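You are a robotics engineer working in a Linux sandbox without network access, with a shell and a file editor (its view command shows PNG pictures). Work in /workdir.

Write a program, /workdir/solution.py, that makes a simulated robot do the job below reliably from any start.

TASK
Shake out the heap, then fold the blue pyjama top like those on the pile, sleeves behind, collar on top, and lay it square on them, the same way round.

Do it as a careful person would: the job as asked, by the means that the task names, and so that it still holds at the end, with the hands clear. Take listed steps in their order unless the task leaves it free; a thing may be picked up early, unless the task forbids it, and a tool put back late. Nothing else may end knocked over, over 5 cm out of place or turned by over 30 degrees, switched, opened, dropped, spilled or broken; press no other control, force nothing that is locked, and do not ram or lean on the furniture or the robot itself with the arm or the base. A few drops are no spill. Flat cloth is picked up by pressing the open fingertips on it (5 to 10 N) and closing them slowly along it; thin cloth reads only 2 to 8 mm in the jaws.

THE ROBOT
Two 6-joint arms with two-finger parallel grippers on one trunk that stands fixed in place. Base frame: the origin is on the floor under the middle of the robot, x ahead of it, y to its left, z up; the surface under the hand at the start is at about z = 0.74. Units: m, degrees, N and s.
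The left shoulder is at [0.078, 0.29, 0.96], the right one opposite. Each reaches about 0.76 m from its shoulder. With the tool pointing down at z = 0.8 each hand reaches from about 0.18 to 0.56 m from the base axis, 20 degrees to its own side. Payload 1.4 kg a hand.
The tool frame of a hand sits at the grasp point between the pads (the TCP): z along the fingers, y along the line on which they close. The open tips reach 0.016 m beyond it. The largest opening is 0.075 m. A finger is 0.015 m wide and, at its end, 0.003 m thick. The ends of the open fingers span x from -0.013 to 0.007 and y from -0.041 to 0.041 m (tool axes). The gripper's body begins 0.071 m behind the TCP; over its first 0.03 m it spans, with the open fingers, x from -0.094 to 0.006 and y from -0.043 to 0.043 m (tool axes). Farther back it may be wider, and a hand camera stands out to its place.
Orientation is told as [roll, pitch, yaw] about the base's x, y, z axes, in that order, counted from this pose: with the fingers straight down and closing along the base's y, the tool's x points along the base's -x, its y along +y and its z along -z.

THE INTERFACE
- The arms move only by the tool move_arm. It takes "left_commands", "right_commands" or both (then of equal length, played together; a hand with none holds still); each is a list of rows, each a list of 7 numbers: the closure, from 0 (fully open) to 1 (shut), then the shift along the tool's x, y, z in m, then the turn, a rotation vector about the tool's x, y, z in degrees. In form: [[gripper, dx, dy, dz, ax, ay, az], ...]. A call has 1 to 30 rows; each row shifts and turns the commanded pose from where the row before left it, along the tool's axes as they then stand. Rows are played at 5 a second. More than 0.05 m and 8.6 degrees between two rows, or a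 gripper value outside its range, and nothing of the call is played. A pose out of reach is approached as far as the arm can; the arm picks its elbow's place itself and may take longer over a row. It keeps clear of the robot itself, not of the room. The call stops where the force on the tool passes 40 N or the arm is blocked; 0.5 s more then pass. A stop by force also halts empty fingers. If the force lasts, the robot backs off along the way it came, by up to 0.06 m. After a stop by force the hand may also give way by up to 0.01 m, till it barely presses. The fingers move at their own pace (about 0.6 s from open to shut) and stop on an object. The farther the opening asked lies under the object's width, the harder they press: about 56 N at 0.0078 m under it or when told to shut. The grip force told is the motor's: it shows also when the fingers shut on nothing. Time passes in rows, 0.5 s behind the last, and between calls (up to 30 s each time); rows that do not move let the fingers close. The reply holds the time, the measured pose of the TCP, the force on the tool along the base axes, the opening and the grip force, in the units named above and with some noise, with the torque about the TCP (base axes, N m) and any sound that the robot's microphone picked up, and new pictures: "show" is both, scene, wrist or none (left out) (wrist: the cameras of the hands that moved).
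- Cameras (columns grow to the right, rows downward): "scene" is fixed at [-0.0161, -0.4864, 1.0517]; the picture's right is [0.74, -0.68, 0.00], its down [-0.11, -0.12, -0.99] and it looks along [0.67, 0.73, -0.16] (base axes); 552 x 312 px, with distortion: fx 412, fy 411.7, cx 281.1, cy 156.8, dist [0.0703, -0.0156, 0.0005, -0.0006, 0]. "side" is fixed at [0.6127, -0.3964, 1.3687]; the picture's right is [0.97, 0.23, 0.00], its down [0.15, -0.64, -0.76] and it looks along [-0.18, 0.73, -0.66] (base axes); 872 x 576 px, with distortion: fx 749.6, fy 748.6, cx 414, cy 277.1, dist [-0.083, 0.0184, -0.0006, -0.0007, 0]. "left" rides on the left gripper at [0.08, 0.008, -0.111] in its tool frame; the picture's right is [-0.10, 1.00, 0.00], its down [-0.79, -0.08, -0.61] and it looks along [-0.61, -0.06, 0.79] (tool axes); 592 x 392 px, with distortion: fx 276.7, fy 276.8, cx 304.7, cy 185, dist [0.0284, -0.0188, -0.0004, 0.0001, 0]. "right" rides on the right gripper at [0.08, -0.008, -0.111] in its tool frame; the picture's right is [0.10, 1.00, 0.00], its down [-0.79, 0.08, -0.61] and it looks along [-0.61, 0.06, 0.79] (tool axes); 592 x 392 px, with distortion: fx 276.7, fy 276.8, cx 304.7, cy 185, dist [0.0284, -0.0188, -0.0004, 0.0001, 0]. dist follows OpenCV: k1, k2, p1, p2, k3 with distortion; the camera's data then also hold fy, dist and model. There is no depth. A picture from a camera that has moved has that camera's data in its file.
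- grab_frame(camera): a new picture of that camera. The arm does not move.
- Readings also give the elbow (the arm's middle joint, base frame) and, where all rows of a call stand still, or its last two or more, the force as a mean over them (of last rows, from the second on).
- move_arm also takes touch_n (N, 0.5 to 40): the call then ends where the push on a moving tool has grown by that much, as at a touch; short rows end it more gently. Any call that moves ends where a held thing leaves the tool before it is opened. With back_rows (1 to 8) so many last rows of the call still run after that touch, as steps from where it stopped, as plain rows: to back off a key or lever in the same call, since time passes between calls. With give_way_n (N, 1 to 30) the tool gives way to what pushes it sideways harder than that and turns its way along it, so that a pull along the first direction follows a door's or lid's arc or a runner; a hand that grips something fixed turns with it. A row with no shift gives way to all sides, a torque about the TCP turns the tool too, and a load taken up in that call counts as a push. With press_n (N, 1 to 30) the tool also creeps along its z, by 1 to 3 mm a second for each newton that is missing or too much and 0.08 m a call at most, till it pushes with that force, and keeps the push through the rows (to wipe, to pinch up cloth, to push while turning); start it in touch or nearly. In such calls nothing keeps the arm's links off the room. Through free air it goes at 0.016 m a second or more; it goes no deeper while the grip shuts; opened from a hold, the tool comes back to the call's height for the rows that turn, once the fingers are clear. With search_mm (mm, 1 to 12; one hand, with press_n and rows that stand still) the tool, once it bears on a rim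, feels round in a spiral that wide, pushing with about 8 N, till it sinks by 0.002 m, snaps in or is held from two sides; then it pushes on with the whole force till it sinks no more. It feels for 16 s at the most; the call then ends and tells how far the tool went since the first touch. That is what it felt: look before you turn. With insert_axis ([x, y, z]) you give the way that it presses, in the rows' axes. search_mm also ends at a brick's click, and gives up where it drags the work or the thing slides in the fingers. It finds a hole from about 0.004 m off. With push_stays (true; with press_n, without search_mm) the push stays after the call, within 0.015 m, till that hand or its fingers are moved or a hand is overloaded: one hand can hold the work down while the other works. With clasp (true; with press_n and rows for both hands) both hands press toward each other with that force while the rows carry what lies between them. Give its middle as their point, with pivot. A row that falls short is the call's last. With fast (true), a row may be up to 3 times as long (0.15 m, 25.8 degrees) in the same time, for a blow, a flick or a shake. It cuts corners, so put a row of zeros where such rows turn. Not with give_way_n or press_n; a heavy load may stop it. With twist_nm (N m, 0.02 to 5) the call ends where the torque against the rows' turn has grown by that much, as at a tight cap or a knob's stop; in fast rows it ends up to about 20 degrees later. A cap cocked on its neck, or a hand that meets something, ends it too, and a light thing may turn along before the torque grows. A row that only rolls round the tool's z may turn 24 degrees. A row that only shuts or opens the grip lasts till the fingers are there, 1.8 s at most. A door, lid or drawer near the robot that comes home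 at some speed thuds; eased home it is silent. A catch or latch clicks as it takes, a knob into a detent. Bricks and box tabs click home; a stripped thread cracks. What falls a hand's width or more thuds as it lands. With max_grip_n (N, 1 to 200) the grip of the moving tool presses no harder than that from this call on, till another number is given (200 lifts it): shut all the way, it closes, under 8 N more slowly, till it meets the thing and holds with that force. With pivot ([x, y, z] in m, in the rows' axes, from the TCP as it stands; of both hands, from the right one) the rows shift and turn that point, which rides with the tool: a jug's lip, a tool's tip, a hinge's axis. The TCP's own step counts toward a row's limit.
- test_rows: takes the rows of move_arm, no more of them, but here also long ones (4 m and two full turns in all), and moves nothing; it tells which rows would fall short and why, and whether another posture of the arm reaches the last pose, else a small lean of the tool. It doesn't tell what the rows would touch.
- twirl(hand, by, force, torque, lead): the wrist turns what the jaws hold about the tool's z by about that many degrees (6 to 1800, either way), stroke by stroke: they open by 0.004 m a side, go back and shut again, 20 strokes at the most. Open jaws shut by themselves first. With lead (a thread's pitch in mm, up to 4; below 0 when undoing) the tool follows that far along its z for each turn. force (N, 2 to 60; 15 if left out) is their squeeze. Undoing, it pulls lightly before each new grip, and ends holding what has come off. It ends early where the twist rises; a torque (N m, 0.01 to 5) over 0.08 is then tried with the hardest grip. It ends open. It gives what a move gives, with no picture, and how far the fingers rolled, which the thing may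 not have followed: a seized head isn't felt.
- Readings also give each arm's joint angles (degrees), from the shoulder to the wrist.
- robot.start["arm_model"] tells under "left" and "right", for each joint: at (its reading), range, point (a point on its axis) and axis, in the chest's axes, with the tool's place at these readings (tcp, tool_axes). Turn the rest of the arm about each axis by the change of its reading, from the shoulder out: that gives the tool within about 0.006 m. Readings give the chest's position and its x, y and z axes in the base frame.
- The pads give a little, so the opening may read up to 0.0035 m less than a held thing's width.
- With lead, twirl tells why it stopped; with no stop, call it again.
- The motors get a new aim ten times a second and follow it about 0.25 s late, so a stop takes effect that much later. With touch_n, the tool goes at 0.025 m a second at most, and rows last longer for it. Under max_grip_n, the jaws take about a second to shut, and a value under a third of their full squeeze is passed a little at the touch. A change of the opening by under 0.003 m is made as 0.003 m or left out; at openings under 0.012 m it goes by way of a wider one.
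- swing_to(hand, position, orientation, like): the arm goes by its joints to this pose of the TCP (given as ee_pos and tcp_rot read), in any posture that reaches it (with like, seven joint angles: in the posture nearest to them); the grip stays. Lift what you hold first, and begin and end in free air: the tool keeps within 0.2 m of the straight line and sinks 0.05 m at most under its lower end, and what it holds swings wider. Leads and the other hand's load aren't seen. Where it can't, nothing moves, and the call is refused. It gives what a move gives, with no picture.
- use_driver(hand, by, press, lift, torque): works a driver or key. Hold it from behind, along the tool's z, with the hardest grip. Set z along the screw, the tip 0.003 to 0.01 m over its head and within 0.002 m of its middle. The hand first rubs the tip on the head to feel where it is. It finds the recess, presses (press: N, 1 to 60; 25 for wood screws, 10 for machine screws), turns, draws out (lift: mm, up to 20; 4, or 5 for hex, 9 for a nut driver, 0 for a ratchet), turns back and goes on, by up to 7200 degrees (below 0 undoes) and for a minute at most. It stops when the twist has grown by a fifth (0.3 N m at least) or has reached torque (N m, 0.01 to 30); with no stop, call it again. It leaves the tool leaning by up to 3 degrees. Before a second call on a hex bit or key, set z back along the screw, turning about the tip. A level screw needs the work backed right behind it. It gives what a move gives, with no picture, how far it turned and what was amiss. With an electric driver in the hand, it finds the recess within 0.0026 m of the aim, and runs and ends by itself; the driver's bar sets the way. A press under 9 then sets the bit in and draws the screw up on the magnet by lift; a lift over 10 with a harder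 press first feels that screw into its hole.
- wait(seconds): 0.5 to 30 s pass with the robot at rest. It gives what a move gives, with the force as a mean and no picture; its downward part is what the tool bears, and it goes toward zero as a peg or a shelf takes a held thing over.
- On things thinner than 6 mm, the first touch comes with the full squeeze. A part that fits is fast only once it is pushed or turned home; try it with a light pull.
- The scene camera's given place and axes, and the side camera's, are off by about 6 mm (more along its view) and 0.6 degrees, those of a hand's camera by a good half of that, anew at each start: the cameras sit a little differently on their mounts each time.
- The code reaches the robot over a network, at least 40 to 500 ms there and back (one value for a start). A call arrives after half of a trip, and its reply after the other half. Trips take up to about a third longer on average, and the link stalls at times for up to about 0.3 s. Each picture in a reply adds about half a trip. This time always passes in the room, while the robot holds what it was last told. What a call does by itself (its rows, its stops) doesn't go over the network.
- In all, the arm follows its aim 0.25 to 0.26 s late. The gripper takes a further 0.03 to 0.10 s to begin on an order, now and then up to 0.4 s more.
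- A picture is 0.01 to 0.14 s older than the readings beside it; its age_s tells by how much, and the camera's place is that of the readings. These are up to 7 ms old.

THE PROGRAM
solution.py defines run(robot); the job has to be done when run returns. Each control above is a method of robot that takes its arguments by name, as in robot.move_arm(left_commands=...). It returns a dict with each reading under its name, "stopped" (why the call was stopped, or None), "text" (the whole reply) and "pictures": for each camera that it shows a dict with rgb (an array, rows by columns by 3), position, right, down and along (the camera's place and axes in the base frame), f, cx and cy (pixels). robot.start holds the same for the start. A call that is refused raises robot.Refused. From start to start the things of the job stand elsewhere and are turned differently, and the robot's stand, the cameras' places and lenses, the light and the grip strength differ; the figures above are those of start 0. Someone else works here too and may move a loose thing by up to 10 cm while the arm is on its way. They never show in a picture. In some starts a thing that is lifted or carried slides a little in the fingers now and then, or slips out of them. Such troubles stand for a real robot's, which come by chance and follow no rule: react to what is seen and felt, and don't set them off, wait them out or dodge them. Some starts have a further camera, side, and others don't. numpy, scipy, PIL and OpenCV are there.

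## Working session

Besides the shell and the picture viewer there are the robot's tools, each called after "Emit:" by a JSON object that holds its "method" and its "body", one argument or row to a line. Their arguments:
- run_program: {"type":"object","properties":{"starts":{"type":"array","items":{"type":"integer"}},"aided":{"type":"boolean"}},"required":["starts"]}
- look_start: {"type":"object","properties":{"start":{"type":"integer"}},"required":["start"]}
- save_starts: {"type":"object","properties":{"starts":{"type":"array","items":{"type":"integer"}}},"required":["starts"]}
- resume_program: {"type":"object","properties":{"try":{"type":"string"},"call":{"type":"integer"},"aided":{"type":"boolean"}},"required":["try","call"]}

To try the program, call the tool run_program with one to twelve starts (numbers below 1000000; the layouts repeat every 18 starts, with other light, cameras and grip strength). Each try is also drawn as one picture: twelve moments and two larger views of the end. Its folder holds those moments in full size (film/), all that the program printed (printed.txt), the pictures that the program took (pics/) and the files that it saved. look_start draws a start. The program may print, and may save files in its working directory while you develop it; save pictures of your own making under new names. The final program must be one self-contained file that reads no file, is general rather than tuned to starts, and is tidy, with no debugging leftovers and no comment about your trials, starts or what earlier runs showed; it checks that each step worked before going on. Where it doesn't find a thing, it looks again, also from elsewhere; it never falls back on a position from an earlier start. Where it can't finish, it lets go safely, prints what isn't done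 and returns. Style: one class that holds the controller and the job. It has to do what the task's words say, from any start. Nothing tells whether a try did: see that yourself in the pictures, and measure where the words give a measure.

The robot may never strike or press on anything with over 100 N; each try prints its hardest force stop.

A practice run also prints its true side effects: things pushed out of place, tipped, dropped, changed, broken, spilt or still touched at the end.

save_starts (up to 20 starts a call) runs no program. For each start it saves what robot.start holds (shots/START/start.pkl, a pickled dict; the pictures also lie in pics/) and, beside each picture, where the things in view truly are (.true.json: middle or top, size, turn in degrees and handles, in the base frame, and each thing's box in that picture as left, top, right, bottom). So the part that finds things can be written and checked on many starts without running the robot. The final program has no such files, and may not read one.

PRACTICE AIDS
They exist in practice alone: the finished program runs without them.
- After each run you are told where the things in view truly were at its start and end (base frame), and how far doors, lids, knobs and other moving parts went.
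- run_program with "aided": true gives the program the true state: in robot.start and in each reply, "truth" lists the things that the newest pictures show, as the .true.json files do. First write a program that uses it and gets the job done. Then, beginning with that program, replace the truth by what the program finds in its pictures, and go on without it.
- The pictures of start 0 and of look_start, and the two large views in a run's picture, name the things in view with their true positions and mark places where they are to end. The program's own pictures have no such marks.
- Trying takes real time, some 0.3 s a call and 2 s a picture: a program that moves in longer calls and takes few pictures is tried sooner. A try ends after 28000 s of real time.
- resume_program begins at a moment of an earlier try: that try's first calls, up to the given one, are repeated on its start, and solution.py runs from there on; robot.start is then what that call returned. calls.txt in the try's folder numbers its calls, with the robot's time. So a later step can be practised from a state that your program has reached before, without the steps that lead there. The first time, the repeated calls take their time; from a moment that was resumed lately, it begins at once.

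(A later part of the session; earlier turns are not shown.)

```bash
cd /workdir && ls runs | tail -30 && for s in 7 13 15 25 21 24 14 17; do echo "=== $s"; cat runs/010_start$s/log.txt | cut -c1-220 | head -80; done
```

```text
002_start1
003_start0
005_start0
006_start0
006_start13
006_start2
006_start9
007_start14
007_start19
007_start23
007_start50000
008_start14
010_start13
010_start14
010_start15
010_start17
010_start21
010_start24
010_start25
010_start7
=== 7
  SEE blue x=0.192 y=0.028 z=0.743 heading=-1.192 scale=1.003 seen=0.931 agrees=0.971 sticks_out=0.001 mid [0.417 0.023] [-1.4 -0.8  0.4  0.  -5.3  1.6] [-0.2 -3.8 -0.7 -0.1  5.2  2.5]
  TRUE centre=[0.419, 0.032, 0.742] neck=[0.622, 0.031, 0.742] [[0.189, 0.2, 0.742], [0.187, -0.133, 0.742]] neck seen [0.627 0.019]
#1 4s look_ove n3 |l [0.224 0.194 0.991] [ 0. -1.  0.] e[1. 1. 1.] F1 w0.0 |r [ 0.224 -0.15   0.989] [ 1. -2. -0.] e[ 1. -2. -1.] F1 w0.0
#2 6s look_ove n4 |l [0.39  0.196 0.99 ] [ 1.  3. -1.] e[ 2.  3. -0.] F-3 w0.0 |r [ 0.388 -0.15   0.993] [-0.  3.  3.] e[ 1. -3.  3.] F-2 w0.0
  SEE blue x=0.192 y=0.024 z=0.743 heading=0.587 scale=1.001 seen=0.946 agrees=0.991 sticks_out=0.002 mid [0.417 0.026] [-1.5 -0.6 -1.4  3.3 -6.   1.9] [-0.1 -4.  -2.4 -4.9  6.5  2.8]
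  TRUE centre=[0.419, 0.032, 0.742] neck=[0.622, 0.031, 0.742] [[0.189, 0.2, 0.742], [0.187, -0.133, 0.742]] neck seen [0.627 0.029]
#3 16s find_pil n10 |l [0.331 0.063 1.025] [-35.  12.  -0.] e[0. 0. 0.] F-3 w0.0 |r [ 0.365 -0.257  1.008] [1. 5. 1.] e[0. 0. 0.] F2 w0.0 STOP None [('right hand out of reach, approached as far as the arm can', 'row 6 (r
#4 17s find_pil n5 |l [0.322 0.035 1.035] [-44.  15.  -0.] e[0. 0. 0.] F-3 w0.0 |r [ 0.358 -0.287  1.014] [0. 6. 1.] e[0. 0. 0.] F2 w0.0 STOP None [('right hand out of reach, approached as far as the arm can', 'row 2 (ro
#5 18s find_pil n3 |l [ 0.3  -0.02  1.05] [-57.  19.   0.] e[-0.  0.  0.] F-4 w0.0 |r [ 0.343 -0.362  1.025] [ 0.  8. -1.] e[ 2. -2. -5.] F-2 w0.0
  SEE green x=0.024 y=-0.458 z=0.786 heading=10.104 scale=0.974 crease=0.233 left=0.089 right=0.089 seen=0.936 agrees=0.990 sticks_out=0.004 mid [ 0.352 -0.399]
  TRUE centre=[0.349, -0.405, 0.771] yaw=-81.0  neck seen [ 0.441 -0.384]
#6 22s look_ove n10 |l [0.224 0.2   0.99 ] [-4. -0.  1.] e[ 3.  4. -0.] F1 w0.0 |r [ 0.217 -0.152  0.986] [ 1. -2. -2.] e[-4. -9. -4.] F0 w0.0
  SEE blue x=0.194 y=0.024 z=0.743 heading=0.613 scale=1.004 seen=0.770 sticks_out=0.002 mid [0.42  0.026]
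  TRUE centre=[0.419, 0.032, 0.742] neck=[0.622, 0.031, 0.742] [[0.189, 0.2, 0.742], [0.187, -0.133, 0.742]] neck seen [0.63  0.029]
#7 25s shake_an n6 |l [0.43  0.328 1.   ] [-0.  8.  2.] e[10. -2. -0.] F-1 w0.0 |r [ 0.297 -0.014  0.946] [ 1. -1. -1.] e[-3. -7. -4.] F-0 w0.0
#8 28s pinch n6 |r [0.211 0.106 0.795] [  2. -20.  -1.] e[-8. -8. -5.] F2 w60.5
   near right d[0.1 4.2] agrees 0.69
#9 30s pinch n3 |r [0.213 0.106 0.755] [  1. -20.  -1.] e[-5. -7. -3.] F2 w60.5
#10 31s pinch n1 |r [0.218 0.112 0.75 ] [  1. -21.  -0.] e[-3. -2.  2.] F4 w60.5
#11 33s pinch n6 |r [0.213 0.112 0.749] [  0. -22.  -0.] e[0. 0. 3.] F8 w60.1 T0.23 lean-0.3
#12 36s pinch n5 |r [0.208 0.111 0.749] [  0. -23.  -0.] e[0. 0. 3.] F10 w5.1 T0.02 lean-0.3
#13 38s shake_an n4 |r [0.235 0.112 0.771] [ -1. -21.  27.] e[  8.  -2. -14.] F-2 w4.7
#14 41s pinch n9 |l [0.585 0.115 0.801] [-1. 25.  0.] e[-2. -3.  1.] F-0 w60.1
   near left d[-20.3  -1.7] agrees 1.00
#15 43s pinch n3 |l [0.563 0.113 0.754] [-1. 25.  0.] e[-3. -3. -4.] F-1 w60.1
#16 44s pinch n1 |l [0.564 0.116 0.748] [ 1. 26.  0.] e[-0. -0. -0.] F-1 w60.1
#17 46s pinch n6 |l [0.574 0.114 0.743] [ 1. 27. -0.] e[0. 0. 3.] F8 w59.7 T0.07 lean-0.4
#18 50s pinch n5 |l [0.583 0.111 0.743] [ 1. 28. -1.] e[0. 0. 3.] F9 w3.9 T0.00 lean-0.8
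#19 57s carry n27 |l [0.445 0.214 1.1  ] [ 86.  13. -27.] e[-15.   0. -10.] F2 w3.9 |r [ 0.471 -0.135  1.095] [ 81.  24. -18.] e[ 11.  -1. -15.] F-3 w4.7
#20 58s shake_an n7 |l [0.46  0.217 1.092] [ 87.  12. -26.] e[0. 0. 0.] F-4 w3.9 |r [ 0.479 -0.134  1.091] [ 82.  24. -18.] e[0. 0. 0.] F-4 w4.7 STOP None [('right hand out of reach, approached as far as the arm can', 'r
#21 60s carry n7 |l [0.56  0.214 1.107] [ 89.  12. -32.] e[0. 0. 0.] F-4 w3.9 |r [ 0.537 -0.133  1.099] [ 85.  20. -30.] e[0. 0. 0.] F1 w4.7 STOP None [('right hand out of reach, approached as far as the arm can', 'row 4
#22 61s carry n5 |l [0.566 0.215 1.103] [ 89.  12. -32.] e[0. 0. 0.] F-3 w3.9 |r [ 0.55  -0.13   1.102] [ 86.  21. -32.] e[0. 0. 0.] F0 w4.7 STOP None [('right hand out of reach, approached as far as the arm can', 'row 1
#23 63s carry n6 |l [0.579 0.215 1.103] [ 89.  12. -34.] e[0. 0. 0.] F3 w3.9 |r [ 0.555 -0.133  1.099] [ 87.  19. -33.] e[0. 0. 0.] F1 w4.7 STOP None [('right hand out of reach, approached as far as the arm can', 'row 2 
#24 65s carry n31 |l [0.632 0.216 1.093] [ 90.  11. -41.] e[0. 0. 0.] F-5 w3.9 |r [ 0.615 -0.135  1.084] [ 90.  13. -42.] e[0. 0. 0.] F1 w4.3 STOP None [('right hand out of reach, approached as far as the arm can', "row 
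#25 72s carry n30 |l [0.273 0.215 0.762] [ 89.  10. -18.] e[-3.  1.  2.] F-1 w3.9 |r [ 0.294 -0.14   0.75 ] [ 91.  -0. -22.] e[ 17.  -6. -10.] F2 w4.3
#26 74s release n1 |l [0.273 0.215 0.762] [ 89.  10. -19.] e[-3.  1.  2.] F-1 w41.0 |r [ 0.293 -0.141  0.749] [ 91.  -0. -22.] e[ 17.  -7. -11.] F1 w41.3
#27 77s release n7 |l [0.25  0.213 0.874] [ 89.   8. -11.] e[ 4. -1.  4.] F-1 w41.0 |r [ 0.264 -0.137  0.855] [ 91.   0. -18.] e[ 18.  -3. -15.] F-1 w41.3
#28 81s look_ove n15 |l [0.286 0.226 0.992] [ 3. -4. -1.] e[-1. -0.  2.] F-2 w0.0 |r [ 0.295 -0.119  0.977] [4. 0. 0.] e[  9.  -5. -13.] F-2 w0.0
  SEE blue x=0.345 y=-0.168 z=0.744 heading=91.012 scale=0.990 left=0.085 left_slant=0.028 seen=0.995 agrees=0.975 sticks_out=0.008 mid [0.341 0.055]
  TRUE centre=[0.372, 0.071, 0.746] neck=[0.334, 0.267, 0.742] [[0.341, -0.152, 0.742], [0.501, -0.158, 0.742]] neck seen [0.337 0.262]
#29 86s pinch n12 |l [0.418 0.223 0.804] [90. -0.  0.] e[-5.  1.  3.] F1 w60.1 |r [ 0.453 -0.145  0.798] [91.  0. -2.] e[13. -4. -3.] F1 w60.1
   near left d[-0.6  1.6] agrees 1.00
   near right d[-8.5  3.6] agrees 1.00
#30 88s pinch n3 |l [0.416 0.225 0.761] [91. -0.  0.] e[-6.  2.  2.] F2 w60.1 |r [ 0.447 -0.141  0.757] [92.  0. -2.] e[15. -4. -2.] F1 w60.1
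#31 89s pinch n1 |l [0.423 0.224 0.749] [91. -0.  0.] e[ 1.  0. -0.] F2 w60.1 |r [ 0.431 -0.141  0.749] [91. -1. -0.] e[-1. -4. -0.] F1 w60.1
#32 91s pinch n6 |l [0.423 0.223 0.741] [91. -0.  1.] e[0. 0. 3.] F14 w60.1 T-0.23 lean0.6 |r [ 0.432 -0.142  0.739] [91. -1. -1.] e[0. 0. 3.] F12 w60.1 T-0.26 lean-0.6
#33 99s pinch n5 |l [0.423 0.221 0.741] [91. -1.  1.] e[0. 0. 3.] F8 w4.3 T0.02 lean0.5 |r [ 0.428 -0.144  0.739] [91. -2.  1.] e[0. 0. 3.] F9 w3.9 T-0.05 lean0.7
#34 103s carry n14 |l [0.265 0.218 0.911] [91. 12.  0.] e[ 3. -1. -0.] F0 w4.3 |r [ 0.276 -0.136  0.908] [92. -1. -0.] e[ 4.  6. -3.] F0 w3.9
#35 108s carry n17 |l [0.414 0.225 0.76 ] [92. 12. 19.] e[ 4.  2. -1.] F1 w4.3 |r [ 0.42  -0.137  0.762] [91.  0. 19.] e[0. 1. 1.] F1 w3.9
#36 110s release n1 |l [0.413 0.225 0.761] [92. 12. 19.] e[ 2.  2. -0.] F0 w41.0 |r [ 0.419 -0.139  0.763] [91.  0. 20.] e[-1. -1.  2.] F0 w41.0
#37 113s release n7 |l [0.44  0.228 0.867] [92.  9. 14.] e[-1.  4. -4.] F0 w41.0 |r [ 0.446 -0.136  0.87 ] [91.  3. 10.] e[-3.  1. -1.] F0 w41.0
#38 117s look_ove n15 |l [0.275 0.229 0.988] [ 4. -3.  3.] e[ 4.  3. -2.] F1 w0.0 |r [ 0.27  -0.116  0.99 ] [ 3. -3.  1.] e[-0. -2. -0.] F2 w0.0
  SEE blue x=0.347 y=-0.163 z=0.746 heading=88.734 scale=0.978 left=0.083 left_slant=0.010 right=0.088 right_slant=-0.030 seen=0.990 agrees=0.971 sticks_out=0.010 mid [0.352 0.057]
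  TRUE centre=[0.352, 0.074, 0.749] neck=[0.359, 0.267, 0.742] [[0.346, -0.147, 0.742], [0.388, -0.155, 0.741]] neck seen [0.356 0.262]
#39 121s find_pil n11 |l [0.283 0.093 1.023] [-31.   9.   1.] e[0. 0. 0.] F-2 w0.0 |r [ 0.271 -0.242  1.009] [1. 2. 0.] e[0. 0. 0.] F2 w0.0 STOP None [('right hand out of reach, approached as far as the arm can', 'row 6 
#40 123s find_pil n6 |l [ 0.304 -0.019  1.051] [-56.  18.   1.] e[4. 1. 1.] F-4 w0.0 |r [ 0.267 -0.399  1.028] [ 0.  7. -2.] e[-5.  0. -2.] F-2 w0.0
  SEE green x=0.023 y=-0.445 z=0.793 heading=9.146 scale=0.959 crease=0.233 left=0.089 right=0.089 agrees=0.962 sticks_out=0.005 mid [ 0.347 -0.393]
  TRUE centre=[0.349, -0.405, 0.771] yaw=-81.0  neck seen [ 0.434 -0.379]
#41 128s lay_on_p n10 |l [0.334 0.291 0.969] [-3.  4.  1.] e[ 4.  2. -1.] F-1 w0.0 |r [ 0.377 -0.073  0.947] [ 1.  2. -1.] e[-3. -3. -3.] F-2 w0.0
#42 130s pinch n5 |r [0.413 0.047 0.801] [-0.  4.  0.] e[-7. -1. -2.] F1 w60.1
   near right d[1.9 0.7] agrees 0.92
#43 132s pinch n3 |r [0.414 0.045 0.761] [-1.  4. -0.] e[-8. -3. -0.] F1 w60.1
#44 133s pinch n1 |r [0.423 0.047 0.749] [-1.  4.  0.] e[ 1. -1. -2.] F1 w60.1
#45 135s pinch n6 |r [0.422 0.047 0.744] [-1.  4.  0.] e[0. 0. 3.] F12 w60.1 T0.30 lean0.0
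#46 141s pinch n5 |r [0.421 0.046 0.744] [-1.  3. -0.] e[0. 0. 3.] F7 w4.7 T-0.05 lean-0.2
#47 144s lay_on_p n10 |r [0.428 0.049 0.755] [ -1. -19.  48.] e[ 6.  0. -5.] F2 w4.3
#48 147s pinch n8 |l [0.289 0.053 0.801] [-3.  6.  0.] e[ 1.  2. -2.] F1 w60.5
   near left d[3.  0.1] agrees 0.91
#49 149s pinch n3 |l [0.294 0.051 0.762] [-2.  6. -0.] e[ 4. -0.  1.] F2 w60.5
#50 150s pinch n1 |l [0.289 0.052 0.751] [-1.  6.  0.] e[-1.  1.  0.] F2 w60.5
#51 151s pinch n6 |l [0.289 0.052 0.744] [-1.  6.  0.] e[0. 0. 3.] F12 w60.5 T0.17 lean0.4
#52 154s pinch n5 |l [0.289 0.05  0.744] [-1.  6.  0.] e[0. 0. 3.] F10 w8.2 T0.01 lean0.0
#53 158s carry n15 |l [0.297 0.048 0.999] [-1. 12. -2.] e[ 6. -4. -1.] F-3 w7.8 |r [0.426 0.051 0.994] [-0.  1. 52.] e[ 4.  2. -6.] F-2 w4.3
#54 167s carry n33 |l [ 0.437 -0.302  1.046] [-80.  59.  45.] e[0. 0. 0.] F1 w7.4 |r [ 0.457 -0.43   1.047] [-80.  -3.  31.] e[0. 0. 0.] F-2 w4.3 STOP None [('left hand out of reach, approached as far as the arm can', 'r
#55 170s carry n6 |l [ 0.439 -0.31   1.044] [-82.  60.  47.] e[-1.  1. -1.] F1 w7.4 |r [ 0.457 -0.437  1.043] [-80.  -2.  32.] e[-4.  4. -2.] F3 w4.3
#56 172s carry n18 |l [ 0.439 -0.311  1.038] [-82.  59.  47.] e[0. 0. 0.] F-0 w7.4 |r [ 0.458 -0.439  1.031] [-81.  -1.  32.] e[0. 0. 0.] F1 w4.3 STOP None [('left hand out of reach, approached as far as the arm can', 'r
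#57 175s carry n18 |l [ 0.44  -0.312  1.014] [-82.  57.  45.] e[0. 0. 0.] F1 w7.4 |r [ 0.461 -0.44   1.005] [-81.   2.  33.] e[0. 0. 0.] F2 w4.3 STOP None [('left hand out of reach, approached as far as the arm can', 'ro
#58 178s carry n17 |l [ 0.403 -0.318  0.964] [-82.  52.  38.] e[0. 0. 0.] F-1 w7.4 |r [ 0.421 -0.449  0.961] [-82.   2.  32.] e[0. 0. 0.] F1 w4.3 STOP None [('left hand out of reach, approached as far as the arm can', 'r
#59 182s carry n16 |l [ 0.246 -0.342  0.826] [-85.  55.  17.] e[4. 1. 6.] F0 w7.4 |r [ 0.27  -0.471  0.82 ] [-86.   8.  23.] e[ 7.  2. -0.] F1 w4.3
#60 184s release n1 |l [ 0.245 -0.34   0.823] [-85.  54.  16.] e[2. 3. 3.] F1 w41.3 |r [ 0.271 -0.488  0.82 ] [-85.  13.  22.] e[  8. -15.  -1.] F-1 w41.3
=== 13
  SEE blue x=0.249 y=0.044 z=0.743 heading=-0.924 scale=0.998 seen=0.971 agrees=0.953 sticks_out=0.001 mid [0.473 0.04 ] [ 0.7  0.1 -1.2 -0.2  0.1 -2.1] [-1.3 -1.3  0.3  0.2 -0.1 -4. ]
  TRUE centre=[0.474, 0.042, 0.742] neck=[0.677, 0.039, 0.742] [[0.245, 0.211, 0.742], [0.241, -0.122, 0.742]] neck seen [0.682 0.037]
#1 5s look_ove n2 |l [0.279 0.212 0.991] [ 0. -1. -0.] e[1. 2. 1.] F2 w0.0 |r [ 0.279 -0.13   0.988] [-0. -1.  0.] e[ 1. -0. -2.] F1 w0.0
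#2 7s look_ove n4 |l [0.443 0.209 0.991] [-0.  8.  2.] e[ 0. -1.  1.] F-2 w0.0 |r [ 0.444 -0.13   0.99 ] [ 3. 10.  2.] e[ 0. -0. -0.] F2 w0.0
  SEE blue x=0.249 y=0.044 z=0.743 heading=-0.360 scale=0.999 agrees=0.982 sticks_out=0.001 mid [0.474 0.042] [ 1.  -0.1 -1.8  0.5  0.8 -2.1] [-1.1 -1.5  0.1 -2.  -0.3 -5.3]
  TRUE centre=[0.474, 0.042, 0.742] neck=[0.677, 0.039, 0.742] [[0.245, 0.211, 0.742], [0.241, -0.122, 0.742]] neck seen [0.683 0.041]
#3 20s find_pil n10 |l [ 0.299 -0.019  1.048] [-57.  18.   0.] e[-1.  1. -2.] F-4 w0.0 |r [ 0.346 -0.36   1.03 ] [-0.  8. -2.] e[4. 0. 0.] F0 w0.0
  SEE green x=0.149 y=-0.515 z=0.778 heading=21.699 scale=0.988 crease=0.233 left=0.089 right=0.089 agrees=0.980 sticks_out=0.004 mid [ 0.463 -0.39 ]
  TRUE centre=[0.461, -0.388, 0.771] yaw=-70.0  neck seen [ 0.548 -0.356]
#4 24s look_ove n11 |l [0.278 0.217 0.99 ] [-3. -3.  1.] e[ 0.  5. -0.] F0 w0.0 |r [ 0.277 -0.13   0.989] [ 1. -2. -1.] e[-1. -2. -1.] F-1 w0.0
  SEE blue x=0.249 y=0.044 z=0.743 heading=-0.452 scale=1.000 seen=0.745 agrees=0.967 sticks_out=0.001 mid [0.473 0.042]
  TRUE centre=[0.474, 0.042, 0.742] neck=[0.677, 0.039, 0.742] [[0.245, 0.211, 0.742], [0.241, -0.122, 0.742]] neck seen [0.682 0.041]
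#5 27s shake_an n5 |l [0.423 0.332 1.001] [-0.  6.  3.] e[3. 2. 1.] F-2 w0.0 |r [0.297 0.013 0.949] [ 1. -0. -0.] e[-3. -0. -1.] F-3 w0.0
#6 30s pinch n5 |r [0.27  0.128 0.799] [ 1. -0. -0.] e[-4. -5. -1.] F1 w60.4
   near right d[2.6 2.4] agrees 0.98
#7 32s pinch n3 |r [0.272 0.132 0.758] [ 1. -0. -0.] e[-5. -4.  0.] F2 w60.4
#8 33s pinch n1 |r [0.275 0.134 0.752] [-0. -1. -0.] e[-2. -1.  4.] F7 w60.3
#9 35s pinch n6 |r [0.275 0.134 0.751] [-0. -1. -0.] e[0. 0. 3.] F9 w60.3 T-0.13 lean-0.3
#10 38s pinch n5 |r [0.274 0.136 0.751] [-1. -1.  0.] e[0. 0. 3.] F7 w4.6 T-0.02 lean0.0
#11 40s shake_an n4 |r [0.286 0.124 0.773] [-2. -1. 26.] e[  1. -11. -12.] F-2 w4.4
#12 43s pinch n9 |l [0.642 0.129 0.801] [-2. 30.  0.] e[ 1. -1.  1.] F-0 w59.6
   near left d[-4.3 -8.4] agrees 1.00
#13 45s pinch n3 |l [0.634 0.123 0.76 ] [-2. 29.  0.] e[-2.  1.  2.] F2 w59.6
#14 46s pinch n1 |l [0.636 0.122 0.75 ] [-1. 31. -0.] e[2. 0. 2.] F6 w59.6
#15 48s pinch n6 |l [0.643 0.12  0.749] [-0. 32. -0.] e[0. 0. 3.] F7 w59.6 T0.04 lean-0.2
#16 52s pinch n5 |l [0.651 0.12  0.748] [ 0. 33. -0.] e[0. 0. 3.] F9 w4.0 T0.05 lean-0.4
#17 58s carry n23 |l [0.447 0.218 1.098] [ 84.  15. -26.] e[-13.  -2. -12.] F2 w3.9 |r [ 0.458 -0.145  1.101] [ 82.  25. -17.] e[-2. -5. -9.] F-1 w4.2
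#18 62s shake_an n7 |l [0.441 0.219 1.096] [ 85.  15. -25.] e[-19.  -1. -14.] F-3 w3.9 |r [ 0.457 -0.142  1.108] [ 83.  25. -18.] e[-3. -1. -2.] F-2 w4.2
#19 66s carry n8 |l [0.633 0.222 1.098] [ 89.  18. -46.] e[-17.   1. -12.] F2 w3.9 |r [ 0.647 -0.141  1.103] [ 88.  24. -46.] e[-3. -1. -7.] F3 w4.1
#20 74s carry n33 |l [0.307 0.218 0.756] [ 90.  12. -21.] e[ 7. -2. -4.] F-1 w3.9 |r [ 0.304 -0.14   0.764] [ 90.  -0. -19.] e[4. 0. 4.] F0 w3.9
#21 76s release n1 |l [0.307 0.218 0.756] [ 90.  12. -21.] e[ 7. -2. -4.] F-2 w40.8 |r [ 0.304 -0.139  0.764] [ 90.  -0. -20.] e[4. 1. 4.] F1 w41.0
#22 79s release n7 |l [0.28  0.215 0.865] [ 90.  11. -18.] e[10. -5. -5.] F-2 w40.8 |r [ 0.277 -0.136  0.872] [ 90.   1. -20.] e[7. 4. 2.] F-2 w41.0
#23 84s look_ove n16 |l [0.314 0.222 0.986] [ 4. -2. -2.] e[ 4. -4. -4.] F-2 w0.0 |r [ 0.317 -0.114  0.992] [ 3. -0.  0.] e[ 7. -1.  2.] F-1 w0.0
  SEE blue x=0.386 y=-0.166 z=0.744 heading=91.659 scale=0.984 left=0.093 left_slant=-0.014 agrees=0.960 sticks_out=0.008 mid [0.379 0.055]
  TRUE centre=[0.405, 0.063, 0.745] neck=[0.372, 0.259, 0.742] [[0.333, -0.17, 0.742], [0.54, -0.165, 0.75]] neck seen [0.373 0.261]
#24 89s pinch n12 |l [0.467 0.222 0.802] [92.  0. -1.] e[ 4. -0.  1.] F0 w60.0 |r [ 0.471 -0.141  0.807] [90.  0. -0.] e[ 4. -1.  6.] F0 w59.8
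< truncated lines 140-431 >
...0. 0.] F2 w0.0 |r [ 0.259 -0.126  0.986] [ 2. -3. -0.] e[0. 0. 0.] F1 w0.0 STOP None [('right hand out of reach, approached as far as the arm can', 'row 1 (r
#32 103s look_ove n4 |l [0.253 0.29  0.991] [-23.  -3.  -0.] e[0. 0. 1.] F2 w0.0 |r [ 0.251 -0.053  0.99 ] [-21.  -4.   0.] e[-2. -3.  0.] F-1 w0.0
  SEE blue x=0.355 y=-0.184 z=0.746 heading=48.909 scale=0.998 left=0.191 left_slant=0.073 right=-0.006 right_slant=-0.106 seen=0.985 agrees=0.729 sticks_out=0.018 mid [ 0.503 -0.015]
  TRUE centre=[0.409, 0.054, 0.752] neck=[0.51, 0.212, 0.742] [[0.25, -0.105, 0.742], [0.387, -0.136, 0.742]] neck seen [0.64  0.142]
#33 107s look_ove n7 |l [0.253 0.273 0.99 ] [-18.  -3.   0.] e[0. 0. 0.] F-1 w0.0 |r [ 0.252 -0.06   0.989] [-20.  -4.   0.] e[0. 0. 0.] F1 w0.0 STOP None [('right hand out of reach, approached as far as the arm can', 'r
#34 110s look_ove n7 |l [0.253 0.136 0.991] [23. -5.  1.] e[-0.  2.  1.] F-2 w0.0 |r [ 0.252 -0.203  0.99 ] [22. -4.  1.] e[-1.  3.  0.] F2 w0.0
  SEE blue x=0.336 y=-0.139 z=0.746 heading=63.428 scale=0.982 left=0.096 left_slant=-0.041 right=0.086 right_slant=0.011 agrees=0.519 sticks_out=0.019 mid [0.435 0.059]
  TRUE centre=[0.409, 0.054, 0.752] neck=[0.51, 0.212, 0.742] [[0.25, -0.105, 0.742], [0.387, -0.136, 0.742]] neck seen [0.527 0.243]
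#35 119s find_pil n14 |l [0.298 0.008 1.038] [-42.  15.  -0.] e[0. 0. 0.] F-4 w0.0 |r [ 0.247 -0.351  1.023] [ 4.  7. -2.] e[0. 0. 0.] F-2 w0.0 STOP None [('left hand out of reach, approached as far as the arm can', 'row
#36 121s find_pil n3 |l [ 0.299 -0.017  1.048] [-57.  18.   0.] e[-1.  3. -2.] F-4 w0.0 |r [ 0.245 -0.375  1.03 ] [ 1.  8. -3.] e[ 1.  1. -0.] F-2 w0.0
  SEE green x=-0.002 y=-0.399 z=0.788 heading=5.097 scale=0.945 crease=0.233 left=0.089 right=0.089 agrees=0.994 sticks_out=0.006 mid [ 0.319 -0.371]
  TRUE centre=[0.333, -0.392, 0.771] yaw=-86.0  neck seen [ 0.406 -0.363]
#37 127s pinch n14 |l [0.361 0.083 0.802] [-32.  43.  -0.] e[-1. -3. -1.] F2 w60.3 |r [0.49  0.023 0.802] [ 3. 30. -0.] e[-2.  1. -1.] F1 w60.0
   near left d[0. 0.] agrees 0.00
   near right d[-9.2  5.3] agrees 0.82
#38 130s pinch n3 |l [0.36  0.085 0.76 ] [-32.  43.  -0.] e[-2. -2. -1.] F2 w60.3 |r [0.48  0.028 0.763] [ 3. 30. -0.] e[-3.  1.  2.] F2 w60.0
#39 132s pinch n1 |l [0.359 0.088 0.751] [-31.  44.   0.] e[-0. -0. -0.] F2 w60.3 |r [0.479 0.027 0.749] [ 1. 30. -0.] e[-0. -1. -2.] F2 w60.0
#40 134s pinch n6 |l [0.363 0.086 0.745] [-31.  44.   0.] e[0. 0. 3.] F2 w60.3 T0.04 lean0.2 |r [0.484 0.027 0.744] [ 1. 30. -0.] e[0. 0. 3.] F8 w60.0 T-0.09 lean-0.2
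#41 137s pinch n5 |l [0.369 0.083 0.738] [-30.  44.   0.] e[0. 0. 3.] F10 w0.0 T0.06 lean0.2 |r [0.494 0.032 0.744] [ 1. 32.  1.] e[0. 0. 3.] F9 w4.9 T-0.05 lean1.0
=== 14
  SEE blue x=0.242 y=-0.062 z=0.743 heading=-4.328 scale=0.997 seen=0.975 agrees=0.948 sticks_out=0.002 mid [ 0.465 -0.079] [-0.7 -1.  -0.9  0.3  1.4 -6. ] [ 0.4 -0.3  2.8 -0.3 -1.4 -1.3]
  TRUE centre=[0.469, -0.07, 0.742] neck=[0.672, -0.075, 0.742] [[0.241, 0.101, 0.742], [0.234, -0.232, 0.742]] neck seen [ 0.673 -0.095]
#1 4s look_ove n3 |l [0.272 0.092 0.988] [-1. -1.  0.] e[ 1.  1. -2.] F-2 w0.0 |r [ 0.271 -0.249  0.99 ] [-0. -1.  0.] e[ 1.  0. -0.] F0 w0.0
#2 6s look_ove n4 |l [0.436 0.09  0.991] [-1. 11. -3.] e[ 1. -1.  1.] F-3 w0.0 |r [ 0.436 -0.249  0.991] [-1.  6.  1.] e[1. 0. 1.] F-3 w0.0
  SEE blue x=0.242 y=-0.066 z=0.743 heading=-1.660 scale=1.001 agrees=0.982 sticks_out=0.001 mid [ 0.467 -0.073] [-0.5 -0.6 -3.3  2.7  2.3 -6.6] [ 0.2 -0.2  0.4 -4.  -2.5 -2.9]
  TRUE centre=[0.469, -0.07, 0.742] neck=[0.672, -0.075, 0.742] [[0.241, 0.101, 0.742], [0.234, -0.232, 0.742]] neck seen [ 0.676 -0.079]
#3 18s find_pil n10 |l [ 0.301 -0.019  1.049] [-57.  18.  -0.] e[ 1.  1. -1.] F-2 w0.0 |r [ 0.341 -0.363  1.027] [ 0.  7. -1.] e[-0. -3. -3.] F2 w0.0
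  SEE green x=0.139 y=-0.361 z=0.784 heading=-21.181 scale=0.983 crease=0.233 left=0.089 right=0.089 agrees=0.973 sticks_out=0.003 mid [ 0.452 -0.483]
  TRUE centre=[0.458, -0.477, 0.771] yaw=-110.0  neck seen [ 0.537 -0.515]
#4 22s look_ove n11 |l [0.266 0.102 0.99 ] [-3. -2.  1.] e[-1.  4. -0.] F2 w0.0 |r [ 0.267 -0.246  0.991] [ 1. -4. -0.] e[ 0. -4.  1.] F1 w0.0
  SEE blue x=0.241 y=-0.067 z=0.743 heading=-1.700 scale=1.000 seen=0.730 agrees=0.977 sticks_out=0.001 mid [ 0.466 -0.073]
  TRUE centre=[0.469, -0.07, 0.742] neck=[0.672, -0.075, 0.742] [[0.241, 0.101, 0.742], [0.234, -0.232, 0.742]] neck seen [ 0.675 -0.079]
#5 25s sfold n5 |l [0.423 0.241 1.005] [0. 7. 0.] e[ 3. -1.  5.] F-1 w0.0 |r [ 0.296 -0.103  0.952] [ 2. -2.  0.] e[-4. -5.  2.] F-1 w0.0
#6 27s pinch n5 |r [0.263 0.016 0.801] [-0. -2.  0.] e[-6. -5.  1.] F0 w60.2
   near right d[-4.9  7.8] agrees 1.00
#7 28s pinch n3 |r [0.259 0.028 0.762] [-0. -2.  0.] e[-5. -2.  4.] F2 w60.2
#8 30s pinch n1 |r [0.261 0.027 0.749] [-1. -3. -0.] e[-3. -2.  1.] F4 w60.0
#9 31s pinch n6 |r [0.26  0.028 0.748] [-1. -3. -0.] e[0. 0. 3.] F8 w60.0 T-0.18 lean-0.1
#10 39s pinch n5 |r [0.26  0.033 0.747] [-2. -3.  1.] e[0. 0. 3.] F8 w4.3 T0.01 lean0.7
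#11 41s sfold n4 |r [0.274 0.02  0.777] [-4. -3. 27.] e[  2. -10.  -8.] F-1 w4.3
#12 43s pinch n10 |l [0.632 0.011 0.805] [-3. 40. -0.] e[0. 0. 0.] F0 w59.7 STOP None [('left hand out of reach, approached as far as the arm can', 'row 10 (row 10: the arm is stretched; short by 0.004 m and 0.0 degrees)
#13 44s pinch n1 |l [0.63  0.014 0.799] [-2. 39.  0.] e[0. 0. 0.] F0 w59.7 STOP None [('left hand out of reach, approached as far as the arm can', 'row 1 (row 1: the arm is stretched; short by 0.004 m and 1.0 degrees)')]
#14 45s pinch n1 |l [0.635 0.012 0.804] [-2. 40. -0.] e[0. 0. 0.] F1 w59.7 STOP None [('left hand out of reach, approached as far as the arm can', 'row 1 (row 1: the arm is stretched; short by 0.005 m and 0.0 degrees)')]
   near left d[-6.6 -1.3] agrees 1.00
#15 47s pinch n3 |l [0.625 0.013 0.755] [-2. 39.  1.] e[-4.  4. -3.] F2 w59.7
#16 48s pinch n1 |l [0.632 0.009 0.753] [-1. 42. -0.] e[ 6. -1.  5.] F4 w59.7
#17 50s pinch n6 |l [0.642 0.007 0.752] [-1. 43. -1.] e[0. 0. 3.] F4 w59.7 T-0.03 lean-0.6
#18 52s pinch n5 |l [0.65  0.006 0.75 ] [-1. 44. -1.] e[0. 0. 0.] F8 w10.5 T-0.05 lean-1.0 STOP None [('left hand out of reach, approached as far as the arm can', 'row 4 (row 4: the arm is stretched; short by 0.0 m and 0
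#19 54s carry n23 |l [0.642 0.008 0.752] [-2. 41. -2.] e[0. 0. 0.] F4 w3.5 |r [0.276 0.032 0.79 ] [-2. -1. 23.] e[0. 0. 0.] F-0 w4.3 STOP None [('left hand out of reach, approached as far as the arm can', 'row 2 (row 2: 
#20 56s carry n22 |l [0.634 0.012 0.756] [-2. 38. -2.] e[0. 0. 0.] F-2 w3.5 |r [0.267 0.03  0.795] [-2. -1. 16.] e[0. 0. 0.] F1 w4.3 STOP None [('left hand out of reach, approached as far as the arm can', 'row 2 (row 2: 
#21 58s carry n22 |l [0.63 0.01 0.79] [-2. 36. -7.] e[0. 0. 0.] F-2 w3.5 |r [0.265 0.028 0.797] [-1. -1.  8.] e[0. 0. 0.] F1 w4.0 STOP None [('left hand out of reach, approached as far as the arm can', 'row 4 (row 4: the
#22 60s sfold n7 STRAIN 42@((1), (0)) |l [0.635 0.008 0.788] [-2. 37. -7.] e[0. 0. 0.] F1 w3.5 |r [0.278 0.012 0.779] [-2. -2.  6.] e[0. 0. 0.] F0 w4.0 STOP None [('left hand out of reach, approached as far as the arm ca
#23 65s carry n18 |l [0.423 0.245 1.099] [ 55.  27. -11.] e[-1.  2. -1.] F-4 w3.5 |r [ 0.232 -0.066  1.098] [56. 24. -0.] e[ 2.  1. -2.] F-2 w4.0
#24 69s carry n15 |l [0.549 0.165 0.944] [57. 14. -7.] e[-2.  1. -1.] F-1 w3.5 |r [ 0.355 -0.143  0.947] [58.  0.  1.] e[-2.  3.  2.] F-2 w4.0
#25 70s carry n5 |l [0.56  0.154 0.927] [57. 15. -7.] e[0. 0. 0.] F-0 w3.5 |r [ 0.372 -0.155  0.929] [58.  0.  1.] e[0. 0. 0.] F1 w4.0 STOP None [('left hand out of reach, approached as far as the arm can', 'row 2 (row 2
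#26 72s carry n4 |l [0.593 0.138 0.898] [ 58.  21. -12.] e[ 1.  0. -0.] F-0 w3.5 |r [ 0.4   -0.172  0.897] [58.  0.  0.] e[ 1.  1. -1.] F-0 w4.0
#27 76s carry n15 |l [0.454 0.223 0.755] [ 59.  15. -19.] e[-1. -1. -5.] F-2 w3.5 |r [ 0.264 -0.09   0.756] [ 60.  -1. -18.] e[ 4. -4. -4.] F2 w4.0
#28 78s release n1 |l [0.455 0.224 0.755] [ 59.  16. -20.] e[ 1. -0. -5.] F-2 w41.5 |r [ 0.264 -0.09   0.756] [ 59.  -1. -18.] e[ 4. -5. -4.] F2 w41.0
#29 80s release n7 |l [0.434 0.239 0.866] [ 59.  17. -21.] e[ 5. -1. -4.] F-2 w41.5 |r [ 0.241 -0.073  0.865] [ 59.  -2. -17.] e[ 6. -3. -5.] F-1 w41.0
#30 84s look_ove n13 |l [0.265 0.207 0.984] [ 4. -4. -1.] e[ 1. -7. -6.] F-2 w0.0 |r [ 0.267 -0.129  0.985] [ 3. -2. -1.] e[ 3. -3. -5.] F-1 w0.0
  SEE blue x=0.323 y=-0.149 z=0.746 heading=58.954 scale=0.991 left=0.095 left_slant=0.003 right=0.077 right_slant=0.019 agrees=0.990 sticks_out=0.006 mid [0.438 0.042]
  TRUE centre=[0.427, 0.055, 0.748] neck=[0.524, 0.222, 0.745] [[0.287, -0.133, 0.742], [0.314, -0.138, 0.742]] neck seen [0.545 0.219]
#31 89s find_pil n11 |l [ 0.306 -0.026  1.044] [-56.  18.   1.] e[ 6. -6. -6.] F-3 w0.0 |r [ 0.376 -0.483  1.032] [ 0. 10. -6.] e[ 4. -1.  2.] F-2 w0.0
  SEE green x=0.140 y=-0.374 z=0.781 heading=-19.485 scale=0.982 crease=0.233 left=0.089 right=0.089 seen=0.931 agrees=0.987 sticks_out=0.004 mid [ 0.456 -0.486]
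  TRUE centre=[0.458, -0.477, 0.771] yaw=-110.0  neck seen [ 0.542 -0.516]
=== 17
  SEE blue x=0.224 y=0.143 z=0.743 heading=-3.719 scale=0.997 seen=0.980 agrees=0.976 sticks_out=0.001 mid [0.448 0.128] [-4.2  1.2  2.1 -0.6  8.6 -1.9] [ 4.5  5.4  3.   0.6 -8.7  1.2]
  TRUE centre=[0.45, 0.125, 0.742] neck=[0.653, 0.121, 0.742] [[0.222, 0.295, 0.742], [0.216, -0.038, 0.742]] neck seen [0.656 0.115]
#1 4s look_ove n3 |l [0.255 0.29  0.989] [ 0. -1.  0.] e[ 2. -0. -1.] F1 w0.0 |r [ 0.256 -0.049  0.988] [ 0. -1.  1.] e[ 3.  1. -2.] F-2 w0.0
#2 6s look_ove n4 |l [0.419 0.29  0.99 ] [ 1.  4. -1.] e[1. 0. 0.] F-2 w0.0 |r [ 0.44  -0.037  0.989] [ 0. 14.  9.] e[22. 13. -1.] F-4 w0.0
  SEE blue x=0.217 y=0.139 z=0.743 heading=-1.829 scale=1.007 agrees=0.991 sticks_out=0.002 mid [0.444 0.132] [-3.5  2.2  0.7  3.6  8.5 -5. ] [  4.4   5.7   1.2   3.1 -12.3   1. ]
  TRUE centre=[0.45, 0.125, 0.742] neck=[0.653, 0.121, 0.742] [[0.222, 0.295, 0.742], [0.216, -0.038, 0.742]] neck seen [0.654 0.125]
#3 18s find_pil n11 |l [ 0.297 -0.02   1.055] [-57.  19.   0.] e[0. 0. 0.] F-3 w0.0 |r [ 0.348 -0.355  1.048] [-1.  7. -4.] e[0. 0. 0.] F0 w0.0 STOP None [('right hand out of reach, approached as far as the arm can', 'ro
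#4 19s find_pil n2 |l [ 0.298 -0.017  1.051] [-59.  18.   0.] e[-2.  3.  1.] F1 w0.0 |r [ 0.322 -0.357  1.031] [ 0.  7. -4.] e[-19.   3.   1.] F2 w0.0
  SEE green x=0.133 y=-0.164 z=0.770 heading=-34.993 scale=1.060 crease=0.233 left=0.089 right=0.089 seen=0.858 agrees=0.848 sticks_out=0.014 mid [ 0.429 -0.372]
  TRUE centre=[0.417, -0.326, 0.771] yaw=-123.0  neck seen [ 0.509 -0.428]
#5 24s look_ove n11 |l [0.246 0.293 0.991] [-3. -2.  1.] e[4. 3. 1.] F2 w0.0 |r [ 0.219 -0.049  1.001] [ 1. -4.  0.] e[-23.   1.  11.] F-2 w0.0
  SEE blue x=0.216 y=0.140 z=0.743 heading=-2.313 scale=1.002 seen=0.760 sticks_out=0.001 mid [0.441 0.131]
  TRUE centre=[0.45, 0.125, 0.742] neck=[0.653, 0.121, 0.742] [[0.222, 0.295, 0.742], [0.216, -0.038, 0.742]] neck seen [0.651 0.123]
#6 26s sfold n5 |l [0.426 0.329 0.999] [-0.  6.  2.] e[ 6. -1. -1.] F-2 w0.0 |r [0.27  0.112 0.96 ] [1. 1. 8.] e[-30.   4.  10.] F-1 w0.0
#7 30s pinch n13 |r [0.208 0.232 0.816] [-37. -29.  -1.] e[-37.   4.  16.] F1 w60.3
   near right d[-31.9  30.2] agrees 1.00
#8 31s pinch n4 STRAIN 17@((3), (0)) |r [0.176 0.256 0.782] [-37. -29.  -2.] e[0. 0. 0.] F2 w60.3 STOP None [('right hand out of reach, approached as far as the arm can', "row 4 (row 4: the arm would meet the robot's bod
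#9 32s pinch n2 STRAIN 16@((1), (0)) |r [0.198 0.269 0.772] [-36. -33.   1.] e[-16.  12.  24.] F11 w59.9
#10 34s pinch n6 STRAIN 16@((0), (0)) |r [0.203 0.265 0.761] [-37. -30.   1.] e[0. 0. 3.] F10 w59.9 T-0.17 lean1.0
#11 46s pinch n5 STRAIN 20@((0), (0)) |r [0.208 0.277 0.761] [-38. -31.   3.] e[0. 0. 3.] F9 w4.1 T0.07 lean2.9
#12 48s sfold n4 |r [0.218 0.23  0.756] [-39. -26.  26.] e[ -3. -28. -29.] F-3 w3.7
#13 50s pinch n8 |l [0.608 0.212 0.798] [-4. 25.  0.] e[-4. -1. -2.] F0 w59.9
   near left d[12.9  4.3] agrees 1.00
#14 52s pinch n3 STRAIN 21@((2), (8)) |l [0.621 0.217 0.756] [-3. 25.  0.] e[-4. -1. -2.] F1 w59.9
#15 53s pinch n1 STRAIN 17@((0), (8)) |l [0.626 0.217 0.754] [-3. 27.  0.] e[ 3. -1.  6.] F9 w59.9
#16 55s pinch n6 STRAIN 17@((0), (8)) |l [0.627 0.217 0.754] [-3. 27.  0.] e[0. 0. 3.] F10 w59.9 T-0.20 lean0.5
#17 62s pinch n5 STRAIN 25@((0), (8)) |l [0.634 0.218 0.754] [-2. 28.  0.] e[0. 0. 3.] F10 w4.4 T-0.07 lean0.3
#18 71s carry n34 STRAIN 21@((0), (8)) |l [0.482 0.221 1.098] [ 54.  26. -18.] e[-14.  -8. -12.] F2 w4.4 |r [ 0.289 -0.131  1.096] [54. 28. -6.] e[ 13.  -8. -14.] F1 w2.2
#19 74s sfold n7 |l [0.482 0.22  1.097] [ 55.  26. -19.] e[-14.  -9. -13.] F1 w4.4 |r [ 0.286 -0.129  1.096] [57. 28. -6.] e[ 10.  -6. -14.] F-3 w2.2
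#20 76s carry n4 |l [0.422 0.257 1.087] [ 57.  24. -14.] e[-15.  -9. -13.] F2 w4.4 |r [ 0.225 -0.089  1.087] [58. 27. -4.] e[  8.  -4. -13.] F2 w2.2
#21 80s carry n15 |l [0.56  0.187 0.949] [57. 13. -8.] e[-4.  1.  4.] F-2 w4.4 |r [ 0.346 -0.165  0.94 ] [57.  3.  1.] e[ 2.  0. -5.] F-1 w2.2
#22 83s carry n5 |l [0.603 0.157 0.898] [ 56.  16. -13.] e[-2. -3.  0.] F-1 w4.4 |r [ 0.387 -0.195  0.898] [57.  3. -0.] e[ 1. -4.  0.] F1 w2.2
#23 87s carry n15 |l [0.471 0.242 0.758] [ 58.  12. -20.] e[ 4. -4. -2.] F1 w3.7 |r [ 0.248 -0.097  0.759] [ 57.   2. -14.] e[ 1.  8. -1.] F1 w2.2
#24 89s release n1 |l [0.479 0.247 0.76 ] [ 58.  14. -21.] e[12.  0.  0.] F1 w41.4 |r [ 0.239 -0.115  0.761] [ 58.  -3. -14.] e[ -9. -10.   1.] F1 w41.4
#25 90s release n7 |l [0.457 0.269 0.789] [ 58.  16. -20.] e[0. 0. 0.] F-2 w41.8 |r [ 0.225 -0.108  0.778] [ 58.  -5. -11.] e[0. 0. 0.] F-2 w41.4 STOP None [('right hand out of reach, approached as far as the arm can', "
#26 91s release n7 |l [0.45  0.267 0.799] [ 58.  16. -20.] e[0. 0. 0.] F-2 w41.8 |r [ 0.224 -0.106  0.781] [ 58.  -5. -11.] e[0. 0. 0.] F-1 w41.4 STOP None [('right hand out of reach, approached as far as the arm can', "
#27 93s release n7 |l [0.441 0.261 0.869] [ 57.  15. -20.] e[-1. -1. -1.] F-2 w41.8 |r [ 0.221 -0.088  0.869] [ 58.  -4. -12.] e[-1.  1. -1.] F-2 w41.4
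#28 97s look_ove n13 |l [0.263 0.213 0.992] [ 3. -5. -2.] e[-1. -2.  2.] F-2 w0.0 |r [ 0.266 -0.126  0.989] [ 2. -4.  0.] e[ 2. -2. -1.] F-1 w0.0
  SEE blue x=0.336 y=-0.135 z=0.746 heading=51.335 scale=0.999 left=0.128 left_slant=0.017 right=0.035 right_slant=-0.058 seen=0.804 agrees=0.883 sticks_out=0.009 mid [0.476 0.041]
  TRUE centre=[0.437, 0.074, 0.748] neck=[0.548, 0.23, 0.751] [[0.285, -0.094, 0.742], [0.316, -0.11, 0.742]] neck seen [0.607 0.204]
#29 102s find_pil n11 |l [ 0.3   -0.02   1.053] [-57.  18.  -0.] e[-0. -0.  3.] F-3 w0.0 |r [ 0.348 -0.375  1.029] [-1.  7. -3.] e[-1. -4. -1.] F-2 w0.0
  SEE green x=0.119 y=-0.178 z=0.749 heading=-32.833 scale=1.090 crease=0.233 left=0.089 right=0.089 seen=0.922 agrees=0.902 sticks_out=0.014 mid [ 0.432 -0.38 ]
  TRUE centre=[0.417, -0.326, 0.771] yaw=-123.0  neck seen [ 0.517 -0.435]
```

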